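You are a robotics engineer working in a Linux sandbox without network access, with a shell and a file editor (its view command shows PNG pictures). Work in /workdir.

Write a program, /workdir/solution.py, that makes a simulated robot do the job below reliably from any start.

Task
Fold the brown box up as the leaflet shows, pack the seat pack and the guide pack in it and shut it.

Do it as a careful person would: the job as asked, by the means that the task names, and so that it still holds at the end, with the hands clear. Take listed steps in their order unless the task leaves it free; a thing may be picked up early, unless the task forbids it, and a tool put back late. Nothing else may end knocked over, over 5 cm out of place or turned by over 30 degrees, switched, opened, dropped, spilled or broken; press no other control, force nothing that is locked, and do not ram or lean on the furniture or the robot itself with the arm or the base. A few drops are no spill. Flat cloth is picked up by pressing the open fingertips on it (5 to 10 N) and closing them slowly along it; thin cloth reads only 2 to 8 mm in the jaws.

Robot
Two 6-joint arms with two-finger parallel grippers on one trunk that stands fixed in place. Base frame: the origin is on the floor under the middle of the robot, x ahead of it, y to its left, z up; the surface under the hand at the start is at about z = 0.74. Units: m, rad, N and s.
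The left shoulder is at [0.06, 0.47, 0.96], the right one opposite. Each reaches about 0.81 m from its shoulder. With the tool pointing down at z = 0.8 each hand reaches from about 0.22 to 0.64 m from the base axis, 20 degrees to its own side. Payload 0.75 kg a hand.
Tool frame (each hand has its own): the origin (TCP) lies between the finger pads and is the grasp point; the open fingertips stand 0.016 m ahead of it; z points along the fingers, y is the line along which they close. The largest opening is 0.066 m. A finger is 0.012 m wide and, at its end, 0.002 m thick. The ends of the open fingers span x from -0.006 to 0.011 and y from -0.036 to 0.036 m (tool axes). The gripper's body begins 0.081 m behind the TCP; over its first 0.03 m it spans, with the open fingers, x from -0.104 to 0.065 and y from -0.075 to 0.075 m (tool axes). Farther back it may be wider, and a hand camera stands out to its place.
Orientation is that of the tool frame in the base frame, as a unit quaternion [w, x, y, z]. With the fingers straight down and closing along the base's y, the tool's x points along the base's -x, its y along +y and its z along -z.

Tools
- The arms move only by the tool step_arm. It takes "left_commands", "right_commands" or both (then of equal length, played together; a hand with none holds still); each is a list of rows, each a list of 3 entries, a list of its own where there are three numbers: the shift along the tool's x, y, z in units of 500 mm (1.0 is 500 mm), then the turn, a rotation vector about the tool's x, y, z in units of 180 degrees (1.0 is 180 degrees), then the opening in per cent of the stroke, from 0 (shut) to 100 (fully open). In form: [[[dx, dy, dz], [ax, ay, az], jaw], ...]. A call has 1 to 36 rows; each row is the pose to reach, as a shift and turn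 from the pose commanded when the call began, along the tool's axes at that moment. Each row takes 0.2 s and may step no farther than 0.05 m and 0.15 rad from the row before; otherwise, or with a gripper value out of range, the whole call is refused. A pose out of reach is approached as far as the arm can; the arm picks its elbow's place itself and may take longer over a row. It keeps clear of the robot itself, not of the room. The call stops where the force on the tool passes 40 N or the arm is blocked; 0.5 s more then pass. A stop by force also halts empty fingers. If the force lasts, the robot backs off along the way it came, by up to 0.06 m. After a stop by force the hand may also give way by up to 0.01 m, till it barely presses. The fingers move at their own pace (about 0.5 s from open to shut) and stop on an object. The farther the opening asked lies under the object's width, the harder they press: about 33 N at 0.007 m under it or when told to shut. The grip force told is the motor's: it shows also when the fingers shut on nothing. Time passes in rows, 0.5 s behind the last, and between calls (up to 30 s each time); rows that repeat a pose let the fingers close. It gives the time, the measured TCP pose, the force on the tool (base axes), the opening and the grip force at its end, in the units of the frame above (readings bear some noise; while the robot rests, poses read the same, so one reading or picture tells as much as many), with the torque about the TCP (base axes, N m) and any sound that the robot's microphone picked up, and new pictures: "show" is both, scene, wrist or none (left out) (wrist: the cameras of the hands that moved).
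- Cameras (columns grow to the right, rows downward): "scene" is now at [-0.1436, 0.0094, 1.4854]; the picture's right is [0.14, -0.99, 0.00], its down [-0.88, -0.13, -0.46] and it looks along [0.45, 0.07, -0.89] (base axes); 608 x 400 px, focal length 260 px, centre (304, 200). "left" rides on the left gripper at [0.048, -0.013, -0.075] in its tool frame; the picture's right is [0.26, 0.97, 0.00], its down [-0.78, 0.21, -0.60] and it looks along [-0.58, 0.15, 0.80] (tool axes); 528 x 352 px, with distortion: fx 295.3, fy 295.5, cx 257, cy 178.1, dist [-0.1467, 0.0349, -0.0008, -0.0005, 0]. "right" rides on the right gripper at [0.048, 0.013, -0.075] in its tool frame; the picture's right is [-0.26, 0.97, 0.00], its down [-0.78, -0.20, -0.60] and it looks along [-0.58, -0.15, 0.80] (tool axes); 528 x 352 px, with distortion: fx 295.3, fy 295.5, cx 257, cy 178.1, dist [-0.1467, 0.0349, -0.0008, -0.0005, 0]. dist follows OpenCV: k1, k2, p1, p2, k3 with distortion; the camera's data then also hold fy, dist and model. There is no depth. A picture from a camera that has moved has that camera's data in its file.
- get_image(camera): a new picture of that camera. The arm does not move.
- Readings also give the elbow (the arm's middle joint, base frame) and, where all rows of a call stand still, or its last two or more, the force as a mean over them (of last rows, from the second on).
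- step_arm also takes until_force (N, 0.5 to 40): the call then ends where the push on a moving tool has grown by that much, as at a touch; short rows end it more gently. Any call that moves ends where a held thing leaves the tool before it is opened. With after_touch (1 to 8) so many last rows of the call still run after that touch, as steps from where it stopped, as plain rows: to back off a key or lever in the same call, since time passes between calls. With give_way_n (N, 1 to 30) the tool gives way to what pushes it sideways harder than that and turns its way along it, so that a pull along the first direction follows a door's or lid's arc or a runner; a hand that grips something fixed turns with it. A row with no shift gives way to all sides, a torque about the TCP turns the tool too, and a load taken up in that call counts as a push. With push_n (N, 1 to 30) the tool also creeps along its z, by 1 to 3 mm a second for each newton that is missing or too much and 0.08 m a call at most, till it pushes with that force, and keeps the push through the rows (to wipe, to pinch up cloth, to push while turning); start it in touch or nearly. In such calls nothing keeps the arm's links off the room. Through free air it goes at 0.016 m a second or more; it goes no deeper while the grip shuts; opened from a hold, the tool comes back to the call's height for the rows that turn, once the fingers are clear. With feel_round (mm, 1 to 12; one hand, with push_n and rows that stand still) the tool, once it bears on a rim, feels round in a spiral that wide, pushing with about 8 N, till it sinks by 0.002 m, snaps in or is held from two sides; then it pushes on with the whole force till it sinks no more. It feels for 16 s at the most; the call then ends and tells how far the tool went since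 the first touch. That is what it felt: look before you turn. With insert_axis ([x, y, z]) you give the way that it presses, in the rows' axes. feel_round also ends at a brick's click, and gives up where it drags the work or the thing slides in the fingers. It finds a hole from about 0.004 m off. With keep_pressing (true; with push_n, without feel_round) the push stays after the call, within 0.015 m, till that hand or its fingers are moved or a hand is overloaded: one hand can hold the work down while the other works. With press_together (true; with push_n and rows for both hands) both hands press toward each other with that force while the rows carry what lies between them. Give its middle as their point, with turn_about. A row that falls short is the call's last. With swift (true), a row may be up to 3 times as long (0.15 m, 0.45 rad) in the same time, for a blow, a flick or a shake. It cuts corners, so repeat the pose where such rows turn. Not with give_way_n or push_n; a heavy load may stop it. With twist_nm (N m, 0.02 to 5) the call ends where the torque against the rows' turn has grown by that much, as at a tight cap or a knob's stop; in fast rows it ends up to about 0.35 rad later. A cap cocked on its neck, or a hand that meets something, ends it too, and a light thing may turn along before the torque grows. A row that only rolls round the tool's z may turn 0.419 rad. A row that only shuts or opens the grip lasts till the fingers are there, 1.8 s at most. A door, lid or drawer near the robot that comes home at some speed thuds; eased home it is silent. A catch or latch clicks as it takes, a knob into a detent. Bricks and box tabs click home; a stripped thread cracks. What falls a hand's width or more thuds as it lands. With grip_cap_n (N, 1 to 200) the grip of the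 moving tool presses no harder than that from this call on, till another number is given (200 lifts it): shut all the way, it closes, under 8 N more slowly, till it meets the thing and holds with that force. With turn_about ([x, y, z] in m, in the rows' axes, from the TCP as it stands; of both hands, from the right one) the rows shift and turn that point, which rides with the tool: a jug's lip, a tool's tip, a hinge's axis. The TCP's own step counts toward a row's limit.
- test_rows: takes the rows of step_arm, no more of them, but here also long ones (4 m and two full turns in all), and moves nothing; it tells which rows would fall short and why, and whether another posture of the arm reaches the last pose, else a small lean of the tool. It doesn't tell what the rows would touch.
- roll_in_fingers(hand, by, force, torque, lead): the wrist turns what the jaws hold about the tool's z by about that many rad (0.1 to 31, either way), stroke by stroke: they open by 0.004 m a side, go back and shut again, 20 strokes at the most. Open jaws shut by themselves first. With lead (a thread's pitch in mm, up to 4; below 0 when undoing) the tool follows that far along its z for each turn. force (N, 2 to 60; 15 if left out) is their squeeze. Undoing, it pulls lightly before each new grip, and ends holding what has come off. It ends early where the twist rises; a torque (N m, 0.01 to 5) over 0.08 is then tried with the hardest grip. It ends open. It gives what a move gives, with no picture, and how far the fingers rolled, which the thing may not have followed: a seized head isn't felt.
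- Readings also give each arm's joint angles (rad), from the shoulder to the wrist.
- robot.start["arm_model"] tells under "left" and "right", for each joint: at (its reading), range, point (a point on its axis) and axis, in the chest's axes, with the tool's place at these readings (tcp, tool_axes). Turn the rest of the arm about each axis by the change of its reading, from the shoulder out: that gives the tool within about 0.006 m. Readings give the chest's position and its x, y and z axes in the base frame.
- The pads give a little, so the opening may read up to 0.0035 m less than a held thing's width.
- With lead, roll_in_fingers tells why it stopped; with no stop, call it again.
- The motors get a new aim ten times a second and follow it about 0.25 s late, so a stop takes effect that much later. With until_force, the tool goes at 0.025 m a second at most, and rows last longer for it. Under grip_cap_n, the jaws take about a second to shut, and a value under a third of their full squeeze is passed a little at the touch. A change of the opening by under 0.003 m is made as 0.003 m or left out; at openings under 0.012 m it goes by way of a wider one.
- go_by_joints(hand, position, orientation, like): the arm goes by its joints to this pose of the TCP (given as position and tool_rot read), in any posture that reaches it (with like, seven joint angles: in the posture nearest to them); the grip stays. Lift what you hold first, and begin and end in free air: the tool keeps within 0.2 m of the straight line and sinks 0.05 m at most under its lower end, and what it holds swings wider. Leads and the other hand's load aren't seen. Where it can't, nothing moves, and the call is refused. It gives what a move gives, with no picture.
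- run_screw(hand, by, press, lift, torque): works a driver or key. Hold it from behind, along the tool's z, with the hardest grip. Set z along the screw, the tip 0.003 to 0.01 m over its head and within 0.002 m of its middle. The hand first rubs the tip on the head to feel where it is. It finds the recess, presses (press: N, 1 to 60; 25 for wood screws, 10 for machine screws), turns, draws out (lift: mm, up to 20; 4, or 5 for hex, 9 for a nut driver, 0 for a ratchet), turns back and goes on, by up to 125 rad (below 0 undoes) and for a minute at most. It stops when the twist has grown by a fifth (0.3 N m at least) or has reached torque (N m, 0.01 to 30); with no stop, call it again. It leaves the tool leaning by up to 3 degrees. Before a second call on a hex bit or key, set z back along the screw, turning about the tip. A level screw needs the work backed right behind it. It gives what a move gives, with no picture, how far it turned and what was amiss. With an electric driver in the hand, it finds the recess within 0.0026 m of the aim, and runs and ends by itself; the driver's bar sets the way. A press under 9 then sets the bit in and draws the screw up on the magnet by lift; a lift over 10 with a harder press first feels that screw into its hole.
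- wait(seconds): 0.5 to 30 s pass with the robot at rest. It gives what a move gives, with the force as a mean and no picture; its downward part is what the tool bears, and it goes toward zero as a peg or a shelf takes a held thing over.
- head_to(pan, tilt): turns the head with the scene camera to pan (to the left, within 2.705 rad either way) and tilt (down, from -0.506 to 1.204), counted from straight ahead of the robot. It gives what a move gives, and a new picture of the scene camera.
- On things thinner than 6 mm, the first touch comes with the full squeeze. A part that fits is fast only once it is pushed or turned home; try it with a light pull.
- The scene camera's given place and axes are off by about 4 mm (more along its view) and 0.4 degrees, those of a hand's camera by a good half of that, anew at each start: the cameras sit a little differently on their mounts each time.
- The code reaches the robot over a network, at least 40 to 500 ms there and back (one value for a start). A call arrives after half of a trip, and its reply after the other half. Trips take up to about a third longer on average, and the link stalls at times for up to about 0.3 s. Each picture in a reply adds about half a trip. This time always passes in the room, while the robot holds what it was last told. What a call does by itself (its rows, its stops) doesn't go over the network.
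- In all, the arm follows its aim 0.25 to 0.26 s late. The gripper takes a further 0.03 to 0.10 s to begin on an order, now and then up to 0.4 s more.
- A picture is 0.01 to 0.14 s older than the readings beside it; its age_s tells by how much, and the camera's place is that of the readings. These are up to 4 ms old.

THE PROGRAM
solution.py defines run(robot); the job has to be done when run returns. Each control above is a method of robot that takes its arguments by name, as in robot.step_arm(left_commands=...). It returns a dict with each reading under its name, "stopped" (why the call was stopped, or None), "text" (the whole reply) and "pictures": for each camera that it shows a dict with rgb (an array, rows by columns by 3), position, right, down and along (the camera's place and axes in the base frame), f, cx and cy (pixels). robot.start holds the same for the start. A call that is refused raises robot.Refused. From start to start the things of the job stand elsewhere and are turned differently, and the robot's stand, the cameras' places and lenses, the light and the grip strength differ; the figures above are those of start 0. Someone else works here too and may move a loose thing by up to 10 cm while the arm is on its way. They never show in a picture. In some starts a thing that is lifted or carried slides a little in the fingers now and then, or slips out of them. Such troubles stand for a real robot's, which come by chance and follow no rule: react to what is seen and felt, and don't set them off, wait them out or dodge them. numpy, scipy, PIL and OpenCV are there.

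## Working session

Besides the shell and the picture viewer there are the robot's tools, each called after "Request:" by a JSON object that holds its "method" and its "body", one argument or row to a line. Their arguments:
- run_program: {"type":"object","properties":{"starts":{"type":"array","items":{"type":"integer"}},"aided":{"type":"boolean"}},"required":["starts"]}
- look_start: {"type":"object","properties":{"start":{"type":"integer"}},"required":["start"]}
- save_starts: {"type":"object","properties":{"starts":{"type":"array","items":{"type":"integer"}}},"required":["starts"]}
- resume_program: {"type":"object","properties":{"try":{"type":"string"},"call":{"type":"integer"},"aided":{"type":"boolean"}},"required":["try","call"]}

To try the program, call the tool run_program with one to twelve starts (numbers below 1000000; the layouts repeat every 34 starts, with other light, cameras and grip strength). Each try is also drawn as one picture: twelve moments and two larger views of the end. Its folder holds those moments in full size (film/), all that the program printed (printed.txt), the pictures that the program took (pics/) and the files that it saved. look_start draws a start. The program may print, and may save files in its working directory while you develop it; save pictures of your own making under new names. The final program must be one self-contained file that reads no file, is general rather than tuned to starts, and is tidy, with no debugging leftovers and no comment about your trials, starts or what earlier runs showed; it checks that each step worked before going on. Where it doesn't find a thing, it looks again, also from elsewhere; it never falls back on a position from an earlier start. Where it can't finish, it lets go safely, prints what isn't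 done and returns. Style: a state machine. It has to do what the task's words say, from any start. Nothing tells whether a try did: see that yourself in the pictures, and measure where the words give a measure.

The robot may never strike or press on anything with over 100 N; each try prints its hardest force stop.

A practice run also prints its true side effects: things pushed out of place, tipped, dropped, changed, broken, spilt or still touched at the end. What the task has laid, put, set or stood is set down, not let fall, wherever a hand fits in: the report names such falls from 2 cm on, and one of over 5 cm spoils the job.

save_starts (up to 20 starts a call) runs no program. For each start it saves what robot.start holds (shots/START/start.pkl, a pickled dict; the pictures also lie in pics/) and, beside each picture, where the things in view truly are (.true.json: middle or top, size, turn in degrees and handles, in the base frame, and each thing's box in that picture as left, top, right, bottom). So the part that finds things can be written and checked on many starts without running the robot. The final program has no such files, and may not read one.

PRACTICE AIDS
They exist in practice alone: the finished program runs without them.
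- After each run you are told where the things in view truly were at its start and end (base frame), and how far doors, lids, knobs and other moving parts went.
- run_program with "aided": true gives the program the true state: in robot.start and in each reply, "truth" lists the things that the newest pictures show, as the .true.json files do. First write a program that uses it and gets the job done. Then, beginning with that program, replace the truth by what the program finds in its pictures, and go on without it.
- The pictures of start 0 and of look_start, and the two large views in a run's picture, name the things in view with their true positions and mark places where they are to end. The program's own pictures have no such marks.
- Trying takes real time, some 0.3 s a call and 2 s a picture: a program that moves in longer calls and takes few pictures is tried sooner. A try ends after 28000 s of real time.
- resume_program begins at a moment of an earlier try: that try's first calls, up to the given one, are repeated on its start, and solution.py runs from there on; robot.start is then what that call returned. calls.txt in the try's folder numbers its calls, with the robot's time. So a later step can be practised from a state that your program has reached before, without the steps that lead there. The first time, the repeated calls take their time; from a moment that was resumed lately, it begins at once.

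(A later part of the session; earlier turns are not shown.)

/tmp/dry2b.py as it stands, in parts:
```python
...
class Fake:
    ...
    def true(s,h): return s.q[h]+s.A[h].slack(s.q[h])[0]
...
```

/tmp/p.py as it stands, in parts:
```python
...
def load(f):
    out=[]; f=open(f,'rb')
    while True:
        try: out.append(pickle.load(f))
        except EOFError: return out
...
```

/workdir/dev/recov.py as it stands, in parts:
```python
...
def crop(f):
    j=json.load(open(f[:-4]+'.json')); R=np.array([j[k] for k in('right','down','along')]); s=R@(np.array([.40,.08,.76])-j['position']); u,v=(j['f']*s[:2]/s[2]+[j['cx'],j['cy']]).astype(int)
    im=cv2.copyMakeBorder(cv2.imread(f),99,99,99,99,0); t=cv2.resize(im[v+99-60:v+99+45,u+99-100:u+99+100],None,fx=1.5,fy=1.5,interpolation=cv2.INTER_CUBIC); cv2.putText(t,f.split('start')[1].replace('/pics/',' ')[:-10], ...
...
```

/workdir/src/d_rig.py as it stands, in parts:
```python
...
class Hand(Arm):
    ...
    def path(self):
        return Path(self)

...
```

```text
truly, at the start (base frame, m): brown box middle [0.449, -0.182, 0.741], turned -137.0 degrees; seat pack middle [0.362, 0.152, 0.752], turned 99.0 degrees; brown box inside top [0.451, -0.184, 0.743], turned -137.0 degrees; guide pack middle [0.477, 0.201, 0.75], turned -59.0 degrees; brown box inner wall middle [0.352, -0.078, 0.741], turned to 0.0 degrees (shut 90.0, open 0.0); brown box left front ear middle [0.46, -0.042, 0.741], turned to -0.0 degrees (shut 90.0, open 0.0); brown box wall top middle [0.369, -0.096, 0.741], turned to -0.0 degrees (shut 90.0, open 0.0); brown box right side middle [0.374, -0.253, 0.741], turned to 0.0 degrees (shut 90.0, open 0.0); brown box right front ear middle [0.309, -0.183, 0.741], turned to -0.0 degrees (shut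 90.0, open 0.0); brown box front wall middle [0.386, -0.114, 0.741], turned to -0.0 degrees (shut 90.0, open 0.0); brown box right back ear middle [0.438, -0.32, 0.741], turned to 0.0 degrees (shut 90.0, open 0.0); brown box back wall middle [0.513, -0.25, 0.741], turned to -0.0 degrees (shut 90.0, open 0.0); brown box left side middle [0.525, -0.112, 0.741], turned to 0.0 degrees (shut 90.0, open 0.0); brown box right lid wing middle [0.507, -0.38, 0.741], turned to 0.0 degrees (shut 90.0, open 0.0); brown box lid middle [0.573, -0.315, 0.741], turned to 0.0 degrees (shut 90.0, open 0.0); brown box left back ear middle [0.588, -0.18, 0.741], turned to 0.0 degrees (shut 90.0, open 0.0)
truly, at the end (base frame, m): brown box inside top [0.371, 0.025, 0.743], turned 179.0 degrees; brown box wall top middle [0.372, 0.095, 0.784], turned to 90.7 degrees (shut 90.0, open 0.0); brown box front wall middle [0.372, 0.098, 0.763], turned to 89.3 degrees (shut 90.0, open 0.0); brown box back wall middle [0.37, -0.045, 0.763], turned to 89.1 degrees (shut 90.0, open 0.0); brown box inner wall middle [0.372, 0.091, 0.763], turned to 88.4 degrees (shut 90.0, open 0.0); brown box lid middle [0.371, 0.021, 0.781], turned to 93.7 degrees (shut 90.0, open 0.0); brown box right side middle [0.289, 0.028, 0.763], turned to 89.5 degrees (shut 90.0, open 0.0); brown box left side middle [0.453, 0.025, 0.763], turned to 89.5 degrees (shut 90.0, open 0.0); leaflet middle [0.745, -0.137, 0.873], turned -74.0 degrees
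truly, parts that move: brown box inner wall turns from 90 (shut) to 0 (open) degrees: 0 at the start, 0 to 121.4 on the way, 88.4 at the end; brown box left front ear turns from 90 (shut) to 0 (open) degrees: -0 at the start, -18.4 to 145.6 on the way, 89.5 at the end; brown box wall top turns from 90 (shut) to 0 (open) degrees: -0 at the start, -0.1 to 94.9 on the way, 90.7 at the end; brown box right side turns from 90 (shut) to 0 (open) degrees: 0 at the start, 0 to 143.3 on the way, 89.5 at the end; brown box right front ear turns from 90 (shut) to 0 (open) degrees: -0 at the start, -20.7 to 145.8 on the way, 89.5 at the end; brown box front wall turns from 90 (shut) to 0 (open) degrees: -0 at the start, -1.4 to 90.6 on the way, 89.3 at the end; brown box right back ear turns from 90 (shut) to 0 (open) degrees: 0 at the start, -20.7 to 146.5 on the way, 89.5 at the end; brown box back wall turns from 90 (shut) to 0 (open) degrees: -0 at the start, -1 to 90.6 on the way, 89.1 at the end
clear_table: the seat pack is not where it was

start 207: the program ran to its end; ended at 1142 s after 389 calls; force stops 1, the hardest at 40 N; side effects: none; picture: runs/089_start207/film.png
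truly, at the start (base frame, m): brown box middle [0.443, -0.014, 0.741], turned 176.0 degrees; seat pack middle [0.349, 0.262, 0.752], turned 51.0 degrees; brown box inside top [0.443, -0.016, 0.743], turned 176.0 degrees; guide pack middle [0.518, 0.208, 0.75], turned 54.0 degrees; brown box right back ear middle [0.334, -0.1, 0.741], turned to 0.0 degrees (shut 90.0, open 0.0); brown box right side middle [0.34, -0.007, 0.741], turned to 0.0 degrees (shut 90.0, open 0.0); brown box back wall middle [0.437, -0.107, 0.741], turned to -0.0 degrees (shut 90.0, open 0.0); brown box right lid wing middle [0.337, -0.192, 0.741], turned to 0.0 degrees (shut 90.0, open 0.0); brown box lid middle [0.431, -0.195, 0.741], turned to 0.0 degrees (shut 90.0, open 0.0); brown box right front ear middle [0.347, 0.088, 0.741], turned to -0.0 degrees (shut 90.0, open 0.0); brown box front wall middle [0.449, 0.079, 0.741], turned to -0.0 degrees (shut 90.0, open 0.0); brown box left back ear middle [0.539, -0.114, 0.741], turned to 0.0 degrees (shut 90.0, open 0.0); brown box wall top middle [0.451, 0.104, 0.741], turned to -0.0 degrees (shut 90.0, open 0.0); brown box left side middle [0.546, -0.021, 0.741], turned to 0.0 degrees (shut 90.0, open 0.0); brown box left lid wing middle [0.523, -0.204, 0.741], turned to 0.0 degrees (shut 90.0, open 0.0); brown box inner wall middle [0.453, 0.128, 0.741], turned to 0.0 degrees (shut 90.0, open 0.0)
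truly, at the end (base frame, m): brown box inside top [0.372, 0.029, 0.743], turned -180.0 degrees; brown box wall top middle [0.372, 0.1, 0.784], turned to 91.3 degrees (shut 90.0, open 0.0); brown box front wall middle [0.372, 0.103, 0.763], turned to 89.3 degrees (shut 90.0, open 0.0); brown box back wall middle [0.372, -0.041, 0.763], turned to 88.8 degrees (shut 90.0, open 0.0); brown box inner wall middle [0.372, 0.096, 0.763], turned to 87.8 degrees (shut 90.0, open 0.0); brown box lid middle [0.372, 0.025, 0.782], turned to 93.6 degrees (shut 90.0, open 0.0); brown box right side middle [0.29, 0.031, 0.763], turned to 89.5 degrees (shut 90.0, open 0.0); brown box left side middle [0.453, 0.031, 0.763], turned to 89.5 degrees (shut 90.0, open 0.0); leaflet middle [0.736, -0.153, 0.873], turned -100.0 degrees
truly, parts that move: brown box right back ear turns from 90 (shut) to 0 (open) degrees: 0 at the start, -10.5 to 146.7 on the way, 89.5 at the end; brown box right side turns from 90 (shut) to 0 (open) degrees: 0 at the start, 0 to 144.8 on the way, 89.5 at the end; brown box back wall turns from 90 (shut) to 0 (open) degrees: -0 at the start, -1 to 90.6 on the way, 88.8 at the end; brown box right lid wing turns from 90 (shut) to 0 (open) degrees: 0 at the start, -0.3 to 144.8 on the way, 87.5 at the end; brown box lid turns from 90 (shut) to 0 (open) degrees: 0 at the start, -2 to 94.4 on the way, 93.6 at the end; brown box right front ear turns from 90 (shut) to 0 (open) degrees: -0 at the start, -24.8 to 146 on the way, 89.5 at the end; brown box front wall turns from 90 (shut) to 0 (open) degrees: -0 at the start, -5.7 to 90.7 on the way, 89.3 at the end; brown box left back ear turns from 90 (shut) to 0 (open) degrees: 0 at the start, -14.5 to 146.4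 on the way, 89.5 at the end

start 208: the program ran to its end; ended at 1071 s after 390 calls; force stops 2, the hardest at 40 N; side effects: none; picture: runs/089_start208/film.png
truly, at the start (base frame, m): brown box middle [0.433, -0.099, 0.741], turned 179.0 degrees; seat pack middle [0.3, 0.23, 0.752], turned 161.0 degrees; brown box inside top [0.433, -0.101, 0.743], turned 179.0 degrees; guide pack middle [0.477, 0.254, 0.75], turned 167.0 degrees; brown box right front ear middle [0.331, -0.003, 0.741], turned to -0.0 degrees (shut 90.0, open 0.0); brown box inner wall middle [0.435, 0.043, 0.741], turned to 0.0 degrees (shut 90.0, open 0.0); brown box wall top middle [0.435, 0.019, 0.741], turned to -0.0 degrees (shut 90.0, open 0.0); brown box front wall middle [0.434, -0.006, 0.741], turned to -0.0 degrees (shut 90.0, open 0.0); brown box right side middle [0.33, -0.098, 0.741], turned to 0.0 degrees (shut 90.0, open 0.0); brown box right back ear middle [0.328, -0.19, 0.741], turned to 0.0 degrees (shut 90.0, open 0.0); brown box left front ear middle [0.537, -0.006, 0.741], turned to -0.0 degrees (shut 90.0, open 0.0); brown box back wall middle [0.431, -0.193, 0.741], turned to -0.0 degrees (shut 90.0, open 0.0); brown box right lid wing middle [0.337, -0.282, 0.741], turned to 0.0 degrees (shut 90.0, open 0.0); brown box lid middle [0.43, -0.281, 0.741], turned to 0.0 degrees (shut 90.0, open 0.0); brown box left side middle [0.536, -0.101, 0.741], turned to 0.0 degrees (shut 90.0, open 0.0); leaflet middle [0.682, 0.006, 0.873], turned -80.0 degrees
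truly, at the end (base frame, m): brown box inside top [0.373, 0.028, 0.743], turned 180.0 degrees; brown box wall top middle [0.373, 0.099, 0.785], turned to 90.5 degrees (shut 90.0, open 0.0); brown box front wall middle [0.373, 0.102, 0.763], turned to 89.3 degrees (shut 90.0, open 0.0); brown box back wall middle [0.373, -0.042, 0.763], turned to 89.8 degrees (shut 90.0, open 0.0); brown box inner wall middle [0.373, 0.095, 0.763], turned to 88.5 degrees (shut 90.0, open 0.0); brown box lid middle [0.373, 0.025, 0.781], turned to 93.0 degrees (shut 90.0, open 0.0); brown box right side middle [0.291, 0.03, 0.763], turned to 89.5 degrees (shut 90.0, open 0.0); brown box left side middle [0.455, 0.03, 0.763], turned to 89.5 degrees (shut 90.0, open 0.0)
truly, parts that move: brown box right front ear turns from 90 (shut) to 0 (open) degrees: -0 at the start, -12 to 145.9 on the way, 89.5 at the end; brown box inner wall turns from 90 (shut) to 0 (open) degrees: 0 at the start, 0 to 121.5 on the way, 88.5 at the end; brown box wall top turns from 90 (shut) to 0 (open) degrees: -0 at the start, -0.1 to 94.9 on the way, 90.5 at the end; brown box front wall turns from 90 (shut) to 0 (open) degrees: -0 at the start, -2.6 to 90.7 on the way, 89.3 at the end; brown box right side turns from 90 (shut) to 0 (open) degrees: 0 at the start, 0 to 140.1 on the way, 89.5 at the end; brown box right back ear turns from 90 (shut) to 0 (open) degrees: 0 at the start, -12 to 145.4 on the way, 89.5 at the end; brown box left front ear turns from 90 (shut) to 0 (open) degrees: -0 at the start, -20.4 to 146.6 on the way, 89.5 at the end; brown box back wall turns from 90 (shut) to 0 (open) degrees: -0 at the start, -1 to 90.6 on the way, 89.8 at the end

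start 209: the program ran to its end; ended at 1064 s after 425 calls; force stops 2, the hardest at 40 N; side effects: none; picture: runs/089_start209/film.png
truly, at the start (base frame, m): brown box middle [0.421, -0.208, 0.741], turned -165.0 degrees; seat pack middle [0.367, 0.179, 0.752], turned -103.0 degrees; brown box inside top [0.421, -0.21, 0.743], turned -165.0 degrees; guide pack middle [0.537, 0.199, 0.75], turned -17.0 degrees; brown box back wall middle [0.444, -0.298, 0.741], turned to -0.0 degrees (shut 90.0, open 0.0); brown box right back ear middle [0.345, -0.324, 0.741], turned to 0.0 degrees (shut 90.0, open 0.0); brown box lid middle [0.467, -0.383, 0.741], turned to 0.0 degrees (shut 90.0, open 0.0); brown box right lid wing middle [0.377, -0.41, 0.741], turned to 0.0 degrees (shut 90.0, open 0.0); brown box right side middle [0.321, -0.234, 0.741], turned to 0.0 degrees (shut 90.0, open 0.0); brown box left back ear middle [0.544, -0.272, 0.741], turned to 0.0 degrees (shut 90.0, open 0.0); brown box left lid wing middle [0.557, -0.362, 0.741], turned to 0.0 degrees (shut 90.0, open 0.0); brown box left side middle [0.521, -0.182, 0.741], turned to 0.0 degrees (shut 90.0, open 0.0); brown box lid flap middle [0.488, -0.464, 0.741], turned to 0.0 degrees (shut 90.0, open 0.0); brown box front wall middle [0.397, -0.118, 0.741], turned to -0.0 degrees (shut 90.0, open 0.0); brown box right front ear middle [0.297, -0.142, 0.741], turned to -0.0 degrees (shut 90.0, open 0.0); brown box wall top middle [0.391, -0.094, 0.741], turned to -0.0 degrees (shut 90.0, open 0.0)
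truly, at the end (base frame, m): brown box inside top [0.373, 0.023, 0.743], turned -179.0 degrees; brown box wall top middle [0.372, 0.093, 0.784], turned to 90.8 degrees (shut 90.0, open 0.0); brown box front wall middle [0.372, 0.096, 0.763], turned to 89.3 degrees (shut 90.0, open 0.0); brown box back wall middle [0.374, -0.047, 0.763], turned to 89.9 degrees (shut 90.0, open 0.0); brown box inner wall middle [0.372, 0.089, 0.763], turned to 88.2 degrees (shut 90.0, open 0.0); brown box lid middle [0.373, 0.019, 0.781], turned to 92.9 degrees (shut 90.0, open 0.0); brown box right lid wing middle [0.295, 0.021, 0.765], turned to 87.5 degrees (shut 90.0, open 0.0); brown box right side middle [0.291, 0.024, 0.763], turned to 89.5 degrees (shut 90.0, open 0.0); brown box left side middle [0.455, 0.026, 0.763], turned to 89.4 degrees (shut 90.0, open 0.0); leaflet middle [0.747, -0.167, 0.873], turned -90.0 degrees
truly, parts that move: brown box back wall turns from 90 (shut) to 0 (open) degrees: -0 at the start, -1.4 to 90.6 on the way, 89.9 at the end; brown box right back ear turns from 90 (shut) to 0 (open) degrees: 0 at the start, -0.6 to 146.9 on the way, 89.5 at the end; brown box lid turns from 90 (shut) to 0 (open) degrees: 0 at the start, -1.5 to 92.9 on the way, 92.9 at the end; brown box right lid wing turns from 90 (shut) to 0 (open) degrees: 0 at the start, 0 to 144.8 on the way, 87.5 at the end; brown box right side turns from 90 (shut) to 0 (open) degrees: 0 at the start, 0 to 140.1 on the way, 89.5 at the end; brown box left back ear turns from 90 (shut) to 0 (open) degrees: 0 at the start, -17.2 to 145.9 on the way, 86.7 at the end; brown box left lid wing turns from 90 (shut) to 0 (open) degrees: 0 at the start, 0 to 145.1 on the way, 87.5 at the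 end; brown box left side turns from 90 (shut) to 0 (open) degrees: 0 at the start, 0 to 142 on the way, 89.4 at the end

start 210: the program ran to its end; ended at 1208 s after 421 calls; force stops 2, the hardest at 40 N; side effects: none; picture: runs/089_start210/film.png
truly, at the start (base frame, m): brown box middle [0.425, -0.033, 0.741], turned -150.0 degrees; seat pack middle [0.401, 0.2, 0.752], turned -104.0 degrees; brown box inside top [0.426, -0.034, 0.743], turned -150.0 degrees; guide pack middle [0.525, 0.198, 0.75], turned -83.0 degrees; brown box right back ear middle [0.383, -0.165, 0.741], turned to 0.0 degrees (shut 90.0, open 0.0); brown box right side middle [0.336, -0.085, 0.741], turned to 0.0 degrees (shut 90.0, open 0.0); brown box back wall middle [0.473, -0.113, 0.741], turned to -0.0 degrees (shut 90.0, open 0.0); brown box right lid wing middle [0.438, -0.239, 0.741], turned to 0.0 degrees (shut 90.0, open 0.0); brown box lid middle [0.517, -0.189, 0.741], turned to 0.0 degrees (shut 90.0, open 0.0); brown box right front ear middle [0.288, -0.003, 0.741], turned to -0.0 degrees (shut 90.0, open 0.0); brown box front wall middle [0.378, 0.048, 0.741], turned to -0.0 degrees (shut 90.0, open 0.0); brown box left back ear middle [0.561, -0.061, 0.741], turned to 0.0 degrees (shut 90.0, open 0.0); brown box left side middle [0.514, 0.019, 0.741], turned to 0.0 degrees (shut 90.0, open 0.0); brown box wall top middle [0.366, 0.069, 0.741], turned to -0.0 degrees (shut 90.0, open 0.0); brown box left lid wing middle [0.599, -0.144, 0.741], turned to 0.0 degrees (shut 90.0, open 0.0); brown box inner wall middle [0.353, 0.09, 0.741], turned to 0.0 degrees (shut 90.0, open 0.0)
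truly, at the end (base frame, m): brown box inside top [0.371, 0.025, 0.743], turned -180.0 degrees; brown box wall top middle [0.371, 0.096, 0.784], turned to 91.4 degrees (shut 90.0, open 0.0); brown box front wall middle [0.371, 0.099, 0.763], turned to 89.3 degrees (shut 90.0, open 0.0); brown box inner wall middle [0.371, 0.092, 0.763], turned to 87.6 degrees (shut 90.0, open 0.0); brown box back wall middle [0.371, -0.044, 0.763], turned to 90.2 degrees (shut 90.0, open 0.0); brown box lid middle [0.371, 0.022, 0.781], turned to 92.7 degrees (shut 90.0, open 0.0); brown box right side middle [0.289, 0.027, 0.763], turned to 89.4 degrees (shut 90.0, open 0.0); brown box left side middle [0.453, 0.027, 0.763], turned to 89.4 degrees (shut 90.0, open 0.0)
truly, parts that move: brown box right back ear turns from 90 (shut) to 0 (open) degrees: 0 at the start, -14.7 to 146.2 on the way, 89.7 at the end; brown box right side turns from 90 (shut) to 0 (open) degrees: 0 at the start, 0 to 141.4 on the way, 89.4 at the end; brown box back wall turns from 90 (shut) to 0 (open) degrees: -0 at the start, -1.4 to 90.6 on the way, 90.2 at the end; brown box right lid wing turns from 90 (shut) to 0 (open) degrees: 0 at the start, -1 to 144.8 on the way, 87.5 at the end; brown box lid turns from 90 (shut) to 0 (open) degrees: 0 at the start, -2.5 to 93.7 on the way, 92.7 at the end; brown box right front ear turns from 90 (shut) to 0 (open) degrees: -0 at the start, -14.7 to 145.9 on the way, 89.5 at the end; brown box front wall turns from 90 (shut) to 0 (open) degrees: -0 at the start, -4.8 to 90.8 on the way, 89.3 at the end; brown box left back ear turns from 90 (shut) to 0 (open) degrees: 0 at the start, -18.1 to 146 on the way, 86.9 at the end
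pack: the guide pack is not where it was

start 211: the program ran to its end; ended at 1125 s after 401 calls; force stops 2, the hardest at 40 N; side effects: none; picture: runs/089_start211/film.png
truly, at the start (base frame, m): brown box middle [0.513, -0.123, 0.741], turned -169.0 degrees; seat pack middle [0.326, 0.078, 0.752], turned -121.0 degrees; brown box inside top [0.514, -0.124, 0.743], turned -169.0 degrees; guide pack middle [0.505, 0.135, 0.75], turned 63.0 degrees; brown box right side middle [0.412, -0.142, 0.741], turned to 0.0 degrees (shut 90.0, open 0.0); brown box right back ear middle [0.429, -0.233, 0.741], turned to 0.0 degrees (shut 90.0, open 0.0); brown box right front ear middle [0.394, -0.048, 0.741], turned to -0.0 degrees (shut 90.0, open 0.0); brown box inner wall middle [0.487, 0.018, 0.741], turned to 0.0 degrees (shut 90.0, open 0.0); brown box wall top middle [0.491, -0.007, 0.741], turned to -0.0 degrees (shut 90.0, open 0.0); brown box right lid wing middle [0.456, -0.321, 0.741], turned to 0.0 degrees (shut 90.0, open 0.0); brown box front wall middle [0.496, -0.031, 0.741], turned to -0.0 degrees (shut 90.0, open 0.0); brown box back wall middle [0.531, -0.214, 0.741], turned to -0.0 degrees (shut 90.0, open 0.0); brown box lid middle [0.547, -0.301, 0.741], turned to 0.0 degrees (shut 90.0, open 0.0); brown box left front ear middle [0.597, -0.01, 0.741], turned to -0.0 degrees (shut 90.0, open 0.0); brown box left back ear middle [0.632, -0.195, 0.741], turned to 0.0 degrees (shut 90.0, open 0.0); brown box left side middle [0.615, -0.104, 0.741], turned to 0.0 degrees (shut 90.0, open 0.0)
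truly, at the end (base frame, m): brown box inside top [0.371, 0.025, 0.743], turned 180.0 degrees; brown box wall top middle [0.371, 0.095, 0.784], turned to 90.7 degrees (shut 90.0, open 0.0); brown box back wall middle [0.371, -0.045, 0.763], turned to 89.7 degrees (shut 90.0, open 0.0); brown box front wall middle [0.371, 0.098, 0.763], turned to 89.3 degrees (shut 90.0, open 0.0); brown box inner wall middle [0.371, 0.091, 0.763], turned to 88.4 degrees (shut 90.0, open 0.0); brown box lid middle [0.371, 0.021, 0.781], turned to 93.0 degrees (shut 90.0, open 0.0); brown box right lid wing middle [0.293, 0.023, 0.765], turned to 87.5 degrees (shut 90.0, open 0.0); brown box right side middle [0.289, 0.026, 0.763], turned to 89.6 degrees (shut 90.0, open 0.0); brown box left side middle [0.453, 0.026, 0.763], turned to 89.6 degrees (shut 90.0, open 0.0)
truly, parts that move: brown box right side turns from 90 (shut) to 0 (open) degrees: 0 at the start, 0 to 142.8 on the way, 89.6 at the end; brown box right back ear turns from 90 (shut) to 0 (open) degrees: 0 at the start, -7.4 to 147.5 on the way, 89.5 at the end; brown box right front ear turns from 90 (shut) to 0 (open) degrees: -0 at the start, -19.5 to 145.6 on the way, 89.5 at the end; brown box inner wall turns from 90 (shut) to 0 (open) degrees: 0 at the start, 0 to 121 on the way, 88.4 at the end; brown box wall top turns from 90 (shut) to 0 (open) degrees: -0 at the start, -0.1 to 94.9 on the way, 90.7 at the end; brown box right lid wing turns from 90 (shut) to 0 (open) degrees: 0 at the start, 0 to 145.2 on the way, 87.5 at the end; brown box front wall turns from 90 (shut) to 0 (open) degrees: -0 at the start, -1.2 to 90.6 on the way, 89.3 at the end; brown box back wall turns from 90 (shut) to 0 (open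) degrees: -0 at the start, -1 to 90.6 on the way, 89.7 at the end
```

View /workdir/runs/089_start200/film.png

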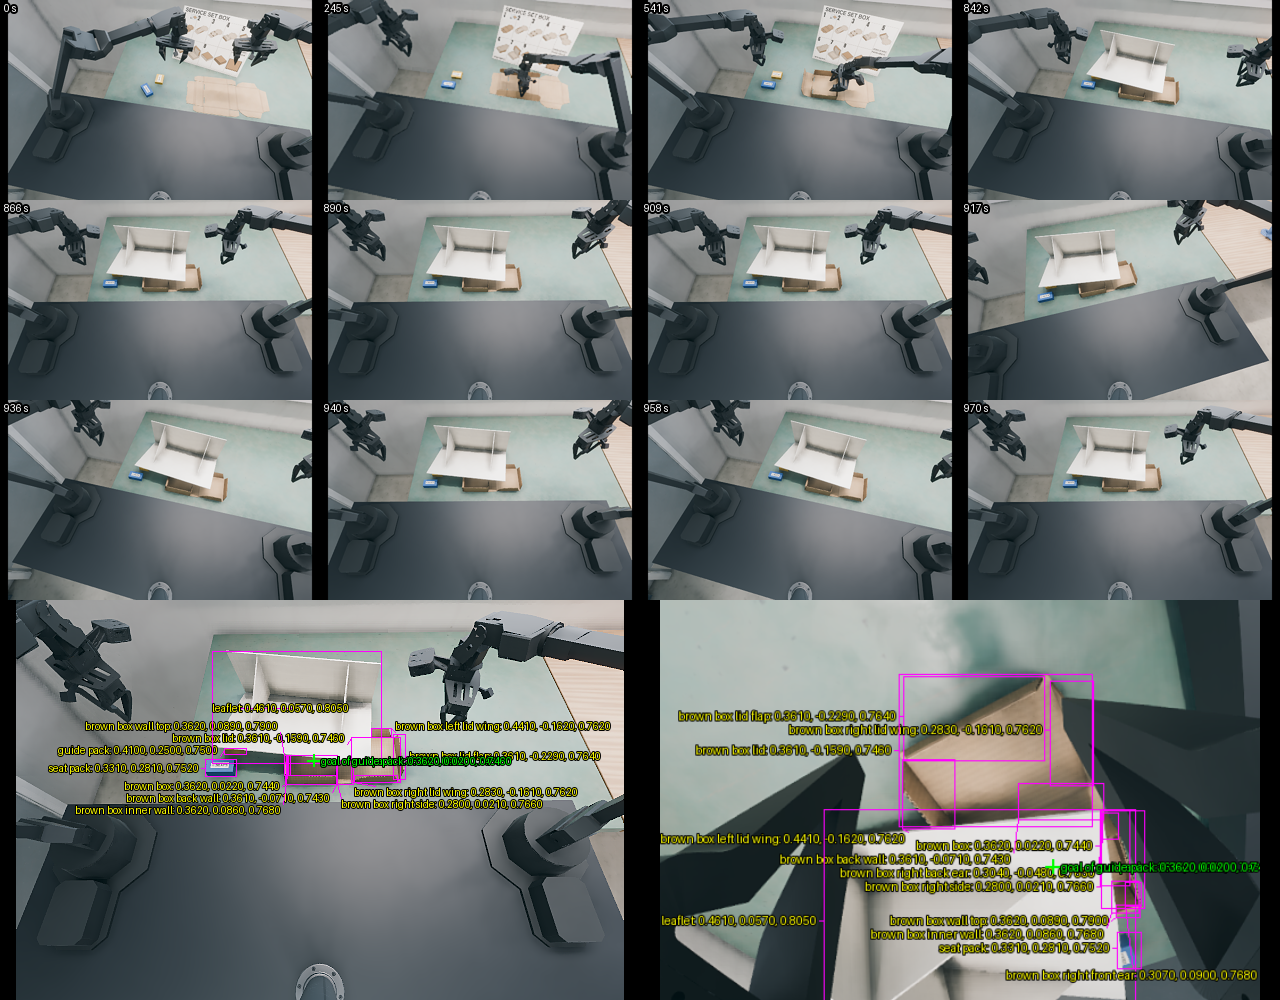

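```bash
cd /workdir && cp solution.py /tmp/solution_089.py; ls runs/089_start200 runs/089_start200/film; ls runs/089_start200/pics | grep png | tail -100 | tr '\n' ' '; cat runs/089_start200/printed.txt; tail -130 runs/089_start200/calls.txt | cut -c1-160
```

```text
runs/089_start200:
calls.txt
film
film.png
pics
printed.txt
solution.py

runs/089_start200/film:
00_0s.png
01_245s.png
02_541s.png
03_842s.png
04_866s.png
05_890s.png
06_909s.png
07_917s.png
08_936s.png
09_940s.png
10_958s.png
11_970s.png
274_left.png 281_scene.png 282_right.png 298_scene.png 299_left.png 300_right.png 302_scene.png 303_left.png 308_scene.png 309_left.png 315_scene.png 316_right.png 323_scene.png 324_left.png 325_right.png 327_scene.png 328_left.png 332_scene.png 333_right.png 340_scene.png 341_left.png 342_right.png 345_scene.png 346_right.png 353_scene.png 354_left.png 355_right.png 358_scene.png 359_right.png 366_scene.png 367_left.png 368_right.png 372_scene.png 373_left.png 375_scene.png 376_left.png 377_right.png 380_scene.png 381_scene.png 382_scene.png 383_scene.png 384_scene.png 385_scene.png 387_left.png 390_right.png 392_scene.png 393_left.png 394_right.png 397_scene.png 398_scene.png 399_scene.png 400_scene.png 401_scene.png 402_scene.png 404_left.png 407_right.png 409_scene.png 410_left.png 411_right.png 414_scene.png 415_scene.png 416_scene.png 417_scene.png 418_scene.png 419_scene.png 421_left.png 424_right.png 426_scene.png 427_left.png 428_right.png 431_scene.png 432_scene.png 433_scene.png 434_scene.png 435_scene.png 436_scene.png 438_left.png 441_right.png 443_scene.png 444_left.png 445_right.png 448_scene.png 449_scene.png 450_scene.png 451_scene.png 452_scene.png 453_scene.png 455_left.png 458_right.png 460_scene.png 461_left.png 462_right.png 465_scene.png 466_scene.png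 467_scene.png 468_scene.png 469_scene.png 470_scene.png 472_left.png 475_right.png pack: the brown box is not where it was
look: the brown box is not to be seen
look: the brown box is not to be seen
look: the brown box is not to be seen
look: the brown box is not to be seen
look: the brown box is not to be seen
look: the brown box is not to be seen
Not done: packing the packs, shutting the lid.
324 757.2 s get_image
325 762.0 s step_arm
326 767.4 s step_arm
327 778.0 s wait
328 780.3 s step_arm
329 783.5 s step_arm
330 791.3 s step_arm
331 791.4 s get_image
332 791.5 s get_image
333 791.6 s get_image
334 794.3 s step_arm
335 799.9 s step_arm
336 799.9 s get_image
337 800.0 s get_image
338 803.8 s step_arm
339 808.8 s step_arm
340 819.4 s wait
341 821.6 s step_arm
342 824.1 s step_arm
343 828.7 s step_arm
344 828.8 s get_image
345 828.9 s get_image
346 829.0 s get_image
347 832.9 s step_arm
348 835.8 s step_arm
349 842.0 s step_arm
350 842.0 s get_image
351 842.2 s get_image
352 844.1 s step_arm
353 844.2 s get_image
354 844.3 s get_image
355 844.5 s get_image
356 846.0 s go_by_joints
357 847.1 s go_by_joints
358 847.2 s get_image
359 849.1 s head_to
360 849.2 s get_image
361 851.4 s head_to
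362 851.5 s get_image
363 853.5 s head_to
364 856.9 s step_arm
365 857.0 s get_image
366 858.9 s go_by_joints
367 861.5 s step_arm
368 861.5 s get_image
369 865.6 s step_arm
370 865.7 s get_image
371 865.8 s get_image
372 866.0 s get_image
373 867.4 s go_by_joints
374 868.6 s go_by_joints
375 868.7 s get_image
376 870.7 s head_to
377 870.8 s get_image
378 873.1 s head_to
379 873.2 s get_image
380 875.2 s head_to
381 878.7 s step_arm
382 878.7 s get_image
383 880.7 s go_by_joints
384 883.3 s step_arm
385 883.4 s get_image
386 887.5 s step_arm
387 887.5 s get_image
388 887.7 s get_image
389 887.8 s get_image
390 889.3 s go_by_joints
391 890.4 s go_by_joints
392 890.5 s get_image
393 892.5 s head_to
394 892.6 s get_image
395 894.8 s head_to
396 894.9 s get_image
397 897.0 s head_to
398 900.4 s step_arm
399 900.5 s get_image
400 902.5 s go_by_joints
401 905.0 s step_arm
402 905.1 s get_image
403 909.3 s step_arm
404 909.4 s get_image
405 909.5 s get_image
406 909.6 s get_image
407 911.1 s go_by_joints
408 912.3 s go_by_joints
409 912.3 s get_image
410 914.3 s head_to
411 914.4 s get_image
412 916.6 s head_to
413 916.7 s get_image
414 918.8 s head_to
415 922.2 s step_arm
416 922.3 s get_image
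417 924.2 s go_by_joints
418 926.8 s step_arm
419 926.8 s get_image
420 931.0 s step_arm
421 931.1 s get_image
422 931.2 s get_image
423 931.3 s get_image
424 932.8 s go_by_joints
425 934.0 s go_by_joints
426 934.0 s get_image
427 936.0 s head_to
428 936.1 s get_image
429 938.3 s head_to
430 938.5 s get_image
431 940.5 s head_to
432 943.9 s step_arm
433 944.0 s get_image
434 945.9 s go_by_joints
435 948.5 s step_arm
436 948.6 s get_image
437 952.8 s step_arm
438 952.8 s get_image
439 953.0 s get_image
440 953.1 s get_image
441 954.5 s go_by_joints
442 955.7 s go_by_joints
443 955.8 s get_image
444 957.8 s head_to
445 957.9 s get_image
446 960.1 s head_to
447 960.2 s get_image
448 962.2 s head_to
449 965.6 s step_arm
450 965.7 s get_image
451 967.6 s go_by_joints
452 970.2 s step_arm
453 970.2 s get_image
```

```bash
cd /workdir && ls runs/089_start200/pics | grep scene.png | tr '\n' ' '; python3 - <<'E'
from PIL import Image, ImageDraw
import glob,os
fs=sorted(glob.glob('runs/089_start200/pics/*_scene.png'))
fs=[f for f in fs if 274<=int(os.path.basename(f)[:3])<=375]
W=Image.new('RGB',(4*400,((len(fs)+3)//4)*260))
for i,f in enumerate(fs):
    im=Image.open(f).crop((150,0,550,260)); ImageDraw.Draw(im).text((3,3),os.path.basename(f),fill='red')
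    W.paste(im,((i%4)*400,(i//4)*260))
W.save('/tmp/a.png')
E
sed -n 275,352p runs/089_start200/calls.txt | tr '\n' ';'
```

```text
000_scene.png 003_scene.png 004_scene.png 005_scene.png 007_scene.png 010_scene.png 013_scene.png 016_scene.png 019_scene.png 023_scene.png 026_scene.png 030_scene.png 033_scene.png 036_scene.png 039_scene.png 042_scene.png 046_scene.png 049_scene.png 052_scene.png 053_scene.png 055_scene.png 060_scene.png 065_scene.png 068_scene.png 073_scene.png 078_scene.png 083_scene.png 089_scene.png 091_scene.png 094_scene.png 103_scene.png 106_scene.png 116_scene.png 119_scene.png 124_scene.png 126_scene.png 129_scene.png 140_scene.png 143_scene.png 152_scene.png 155_scene.png 164_scene.png 167_scene.png 177_scene.png 180_scene.png 185_scene.png 187_scene.png 191_scene.png 195_scene.png 204_scene.png 213_scene.png 222_scene.png 234_scene.png 239_scene.png 241_scene.png 245_scene.png 253_scene.png 257_scene.png 265_scene.png 269_scene.png 273_scene.png 281_scene.png 298_scene.png 302_scene.png 308_scene.png 315_scene.png 323_scene.png 327_scene.png 332_scene.png 340_scene.png 345_scene.png 353_scene.png 358_scene.png 366_scene.png 372_scene.png 375_scene.png 380_scene.png 381_scene.png 382_scene.png 383_scene.png 384_scene.png 385_scene.png 392_scene.png 397_scene.png 398_scene.png 399_scene.png 400_scene.png 401_scene.png 402_scene.png 409_scene.png 414_scene.png 415_scene.png 416_scene.png 417_scene.png 418_scene.png 419_scene.png 426_scene.png 431_scene.png 432_scene.png 433_scene.png 434_scene.png 435_scene.png 436_scene.png 443_scene.png 448_scene.png 449_scene.png 450_scene.png 451_scene.png 452_scene.png 453_scene.png 460_scene.png 465_scene.png 466_scene.png 467_scene.png 468_scene.png 469_scene.png 470_scene.png 275 609.6 s step_arm;276 609.6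 s get_image;277 609.8 s get_image;278 609.9 s get_image;279 613.3 s step_arm;280 613.4 s get_image;281 613.5 s get_image;282 617.3 s step_arm;283 632.8 s wait;284 636.2 s step_arm;285 637.4 s step_arm;286 637.5 s get_image;287 637.6 s get_image;288 641.4 s step_arm;289 656.9 s wait;290 660.3 s step_arm;291 662.9 s step_arm;292 666.3 s step_arm;293 666.4 s get_image;294 666.5 s get_image;295 670.2 s step_arm;296 674.4 s step_arm;297 690.0 s wait;298 693.6 s step_arm;299 696.5 s step_arm;300 700.5 s step_arm;301 700.5 s get_image;302 700.6 s get_image;303 700.8 s get_image;304 707.5 s step_arm;305 707.6 s get_image;306 707.7 s get_image;307 710.9 s step_arm;308 713.0 s step_arm;309 718.4 s step_arm;310 718.5 s get_image;311 718.6 s get_image;312 723.0 s step_arm;313 729.0 s step_arm;314 739.5 s wait;315 741.9 s step_arm;316 745.1 s step_arm;317 747.9 s step_arm;318 748.0 s get_image;319 748.1 s get_image;320 748.2 s get_image;321 751.5 s step_arm;322 757.0 s step_arm;323 757.1 s get_image;324 757.2 s get_image;325 762.0 s step_arm;326 767.4 s step_arm;327 778.0 s wait;328 780.3 s step_arm;329 783.5 s step_arm;330 791.3 s step_arm;331 791.4 s get_image;332 791.5 s get_image;333 791.6 s get_image;334 794.3 s step_arm;335 799.9 s step_arm;336 799.9 s get_image;337 800.0 s get_image;338 803.8 s step_arm;339 808.8 s step_arm;340 819.4 s wait;341 821.6 s step_arm;342 824.1 s step_arm;343 828.7 s step_arm;344 828.8 s get_image;345 828.9 s get_image;346 829.0 s get_image;347 832.9 s step_arm;348 835.8 s step_arm;349 842.0 s step_arm;350 842.0 s get_image;351 842.2 s get_image;352 844.1 s step_arm;
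```

View /tmp/a.png

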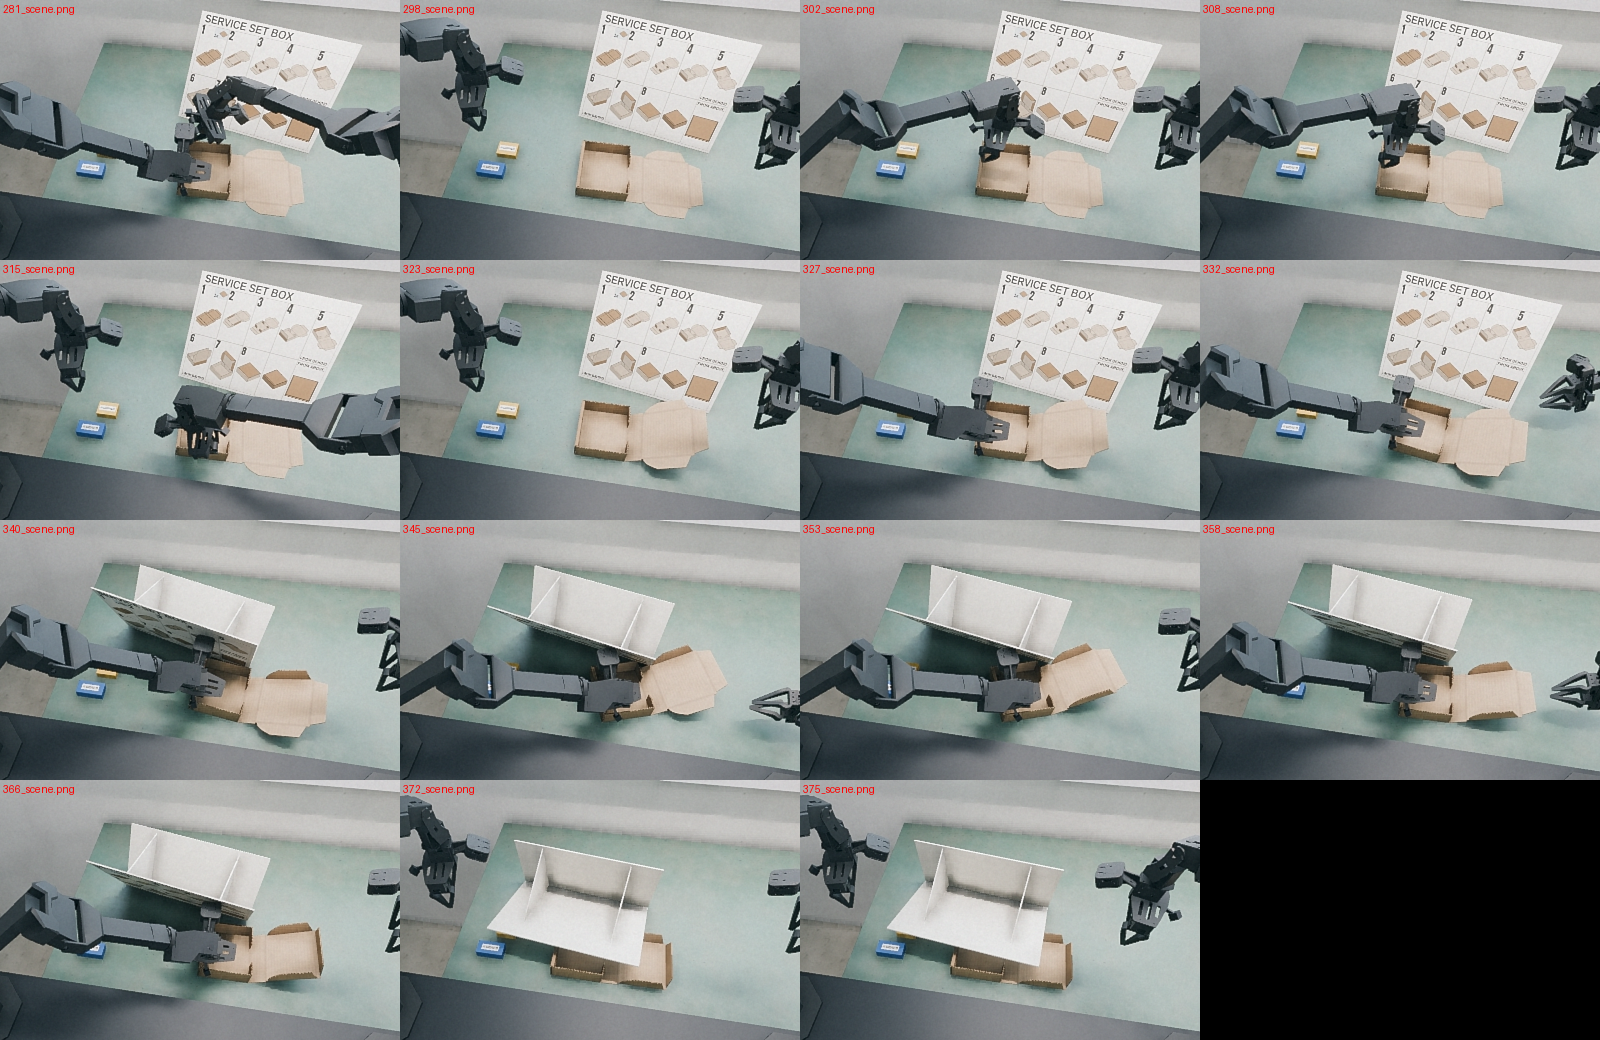

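```bash
cd /workdir && ls shots | tr '\n' ' '; ls dev; python3 - <<'E'
import json,glob,os
seen={}
for d in sorted(glob.glob('shots/*'),key=lambda s:int(os.path.basename(s))):
    n=int(os.path.basename(d))
    for f in glob.glob(d+'/pics/*.true.json'):
        t=json.load(open(f))
        L=t if isinstance(t,list) else t.get('things',t)
        for o in L:
            if o.get('name')=='leaflet': seen.setdefault(n,o)
for n,o in seen.items(): print(n,n%34,{k:v for k,v in o.items() if k not in('name','box')})
E
```

```text
0 1 10 11 12 13 14 15 16 17 18 19 2 20 21 22 23 3 4 5 6 7 8 9 angs.py
build.py
cal17.pkl
calib.py
dry.py
dry2.py
dry3.py
ends.py
exp.py
geo.py
half.npy
lagp.py
lib0.py
lib1.py
mk.sh
model.py
mont.py
ops.py
ov.py
pk.sh
poses.npy
recov.py
reg.py
rl.py
short.sh
sub.py
sum.sh
view.py
vis0.py
vt.py
wr.py
wrap.py
x
13 13 {'centre': [0.675, -0.272, 0.873], 'size': [0.42, 0.193, 0.265], 'yaw': -88.0, 'tilt': 0, 'foot_top_z': [0.74, 1.005]}
```

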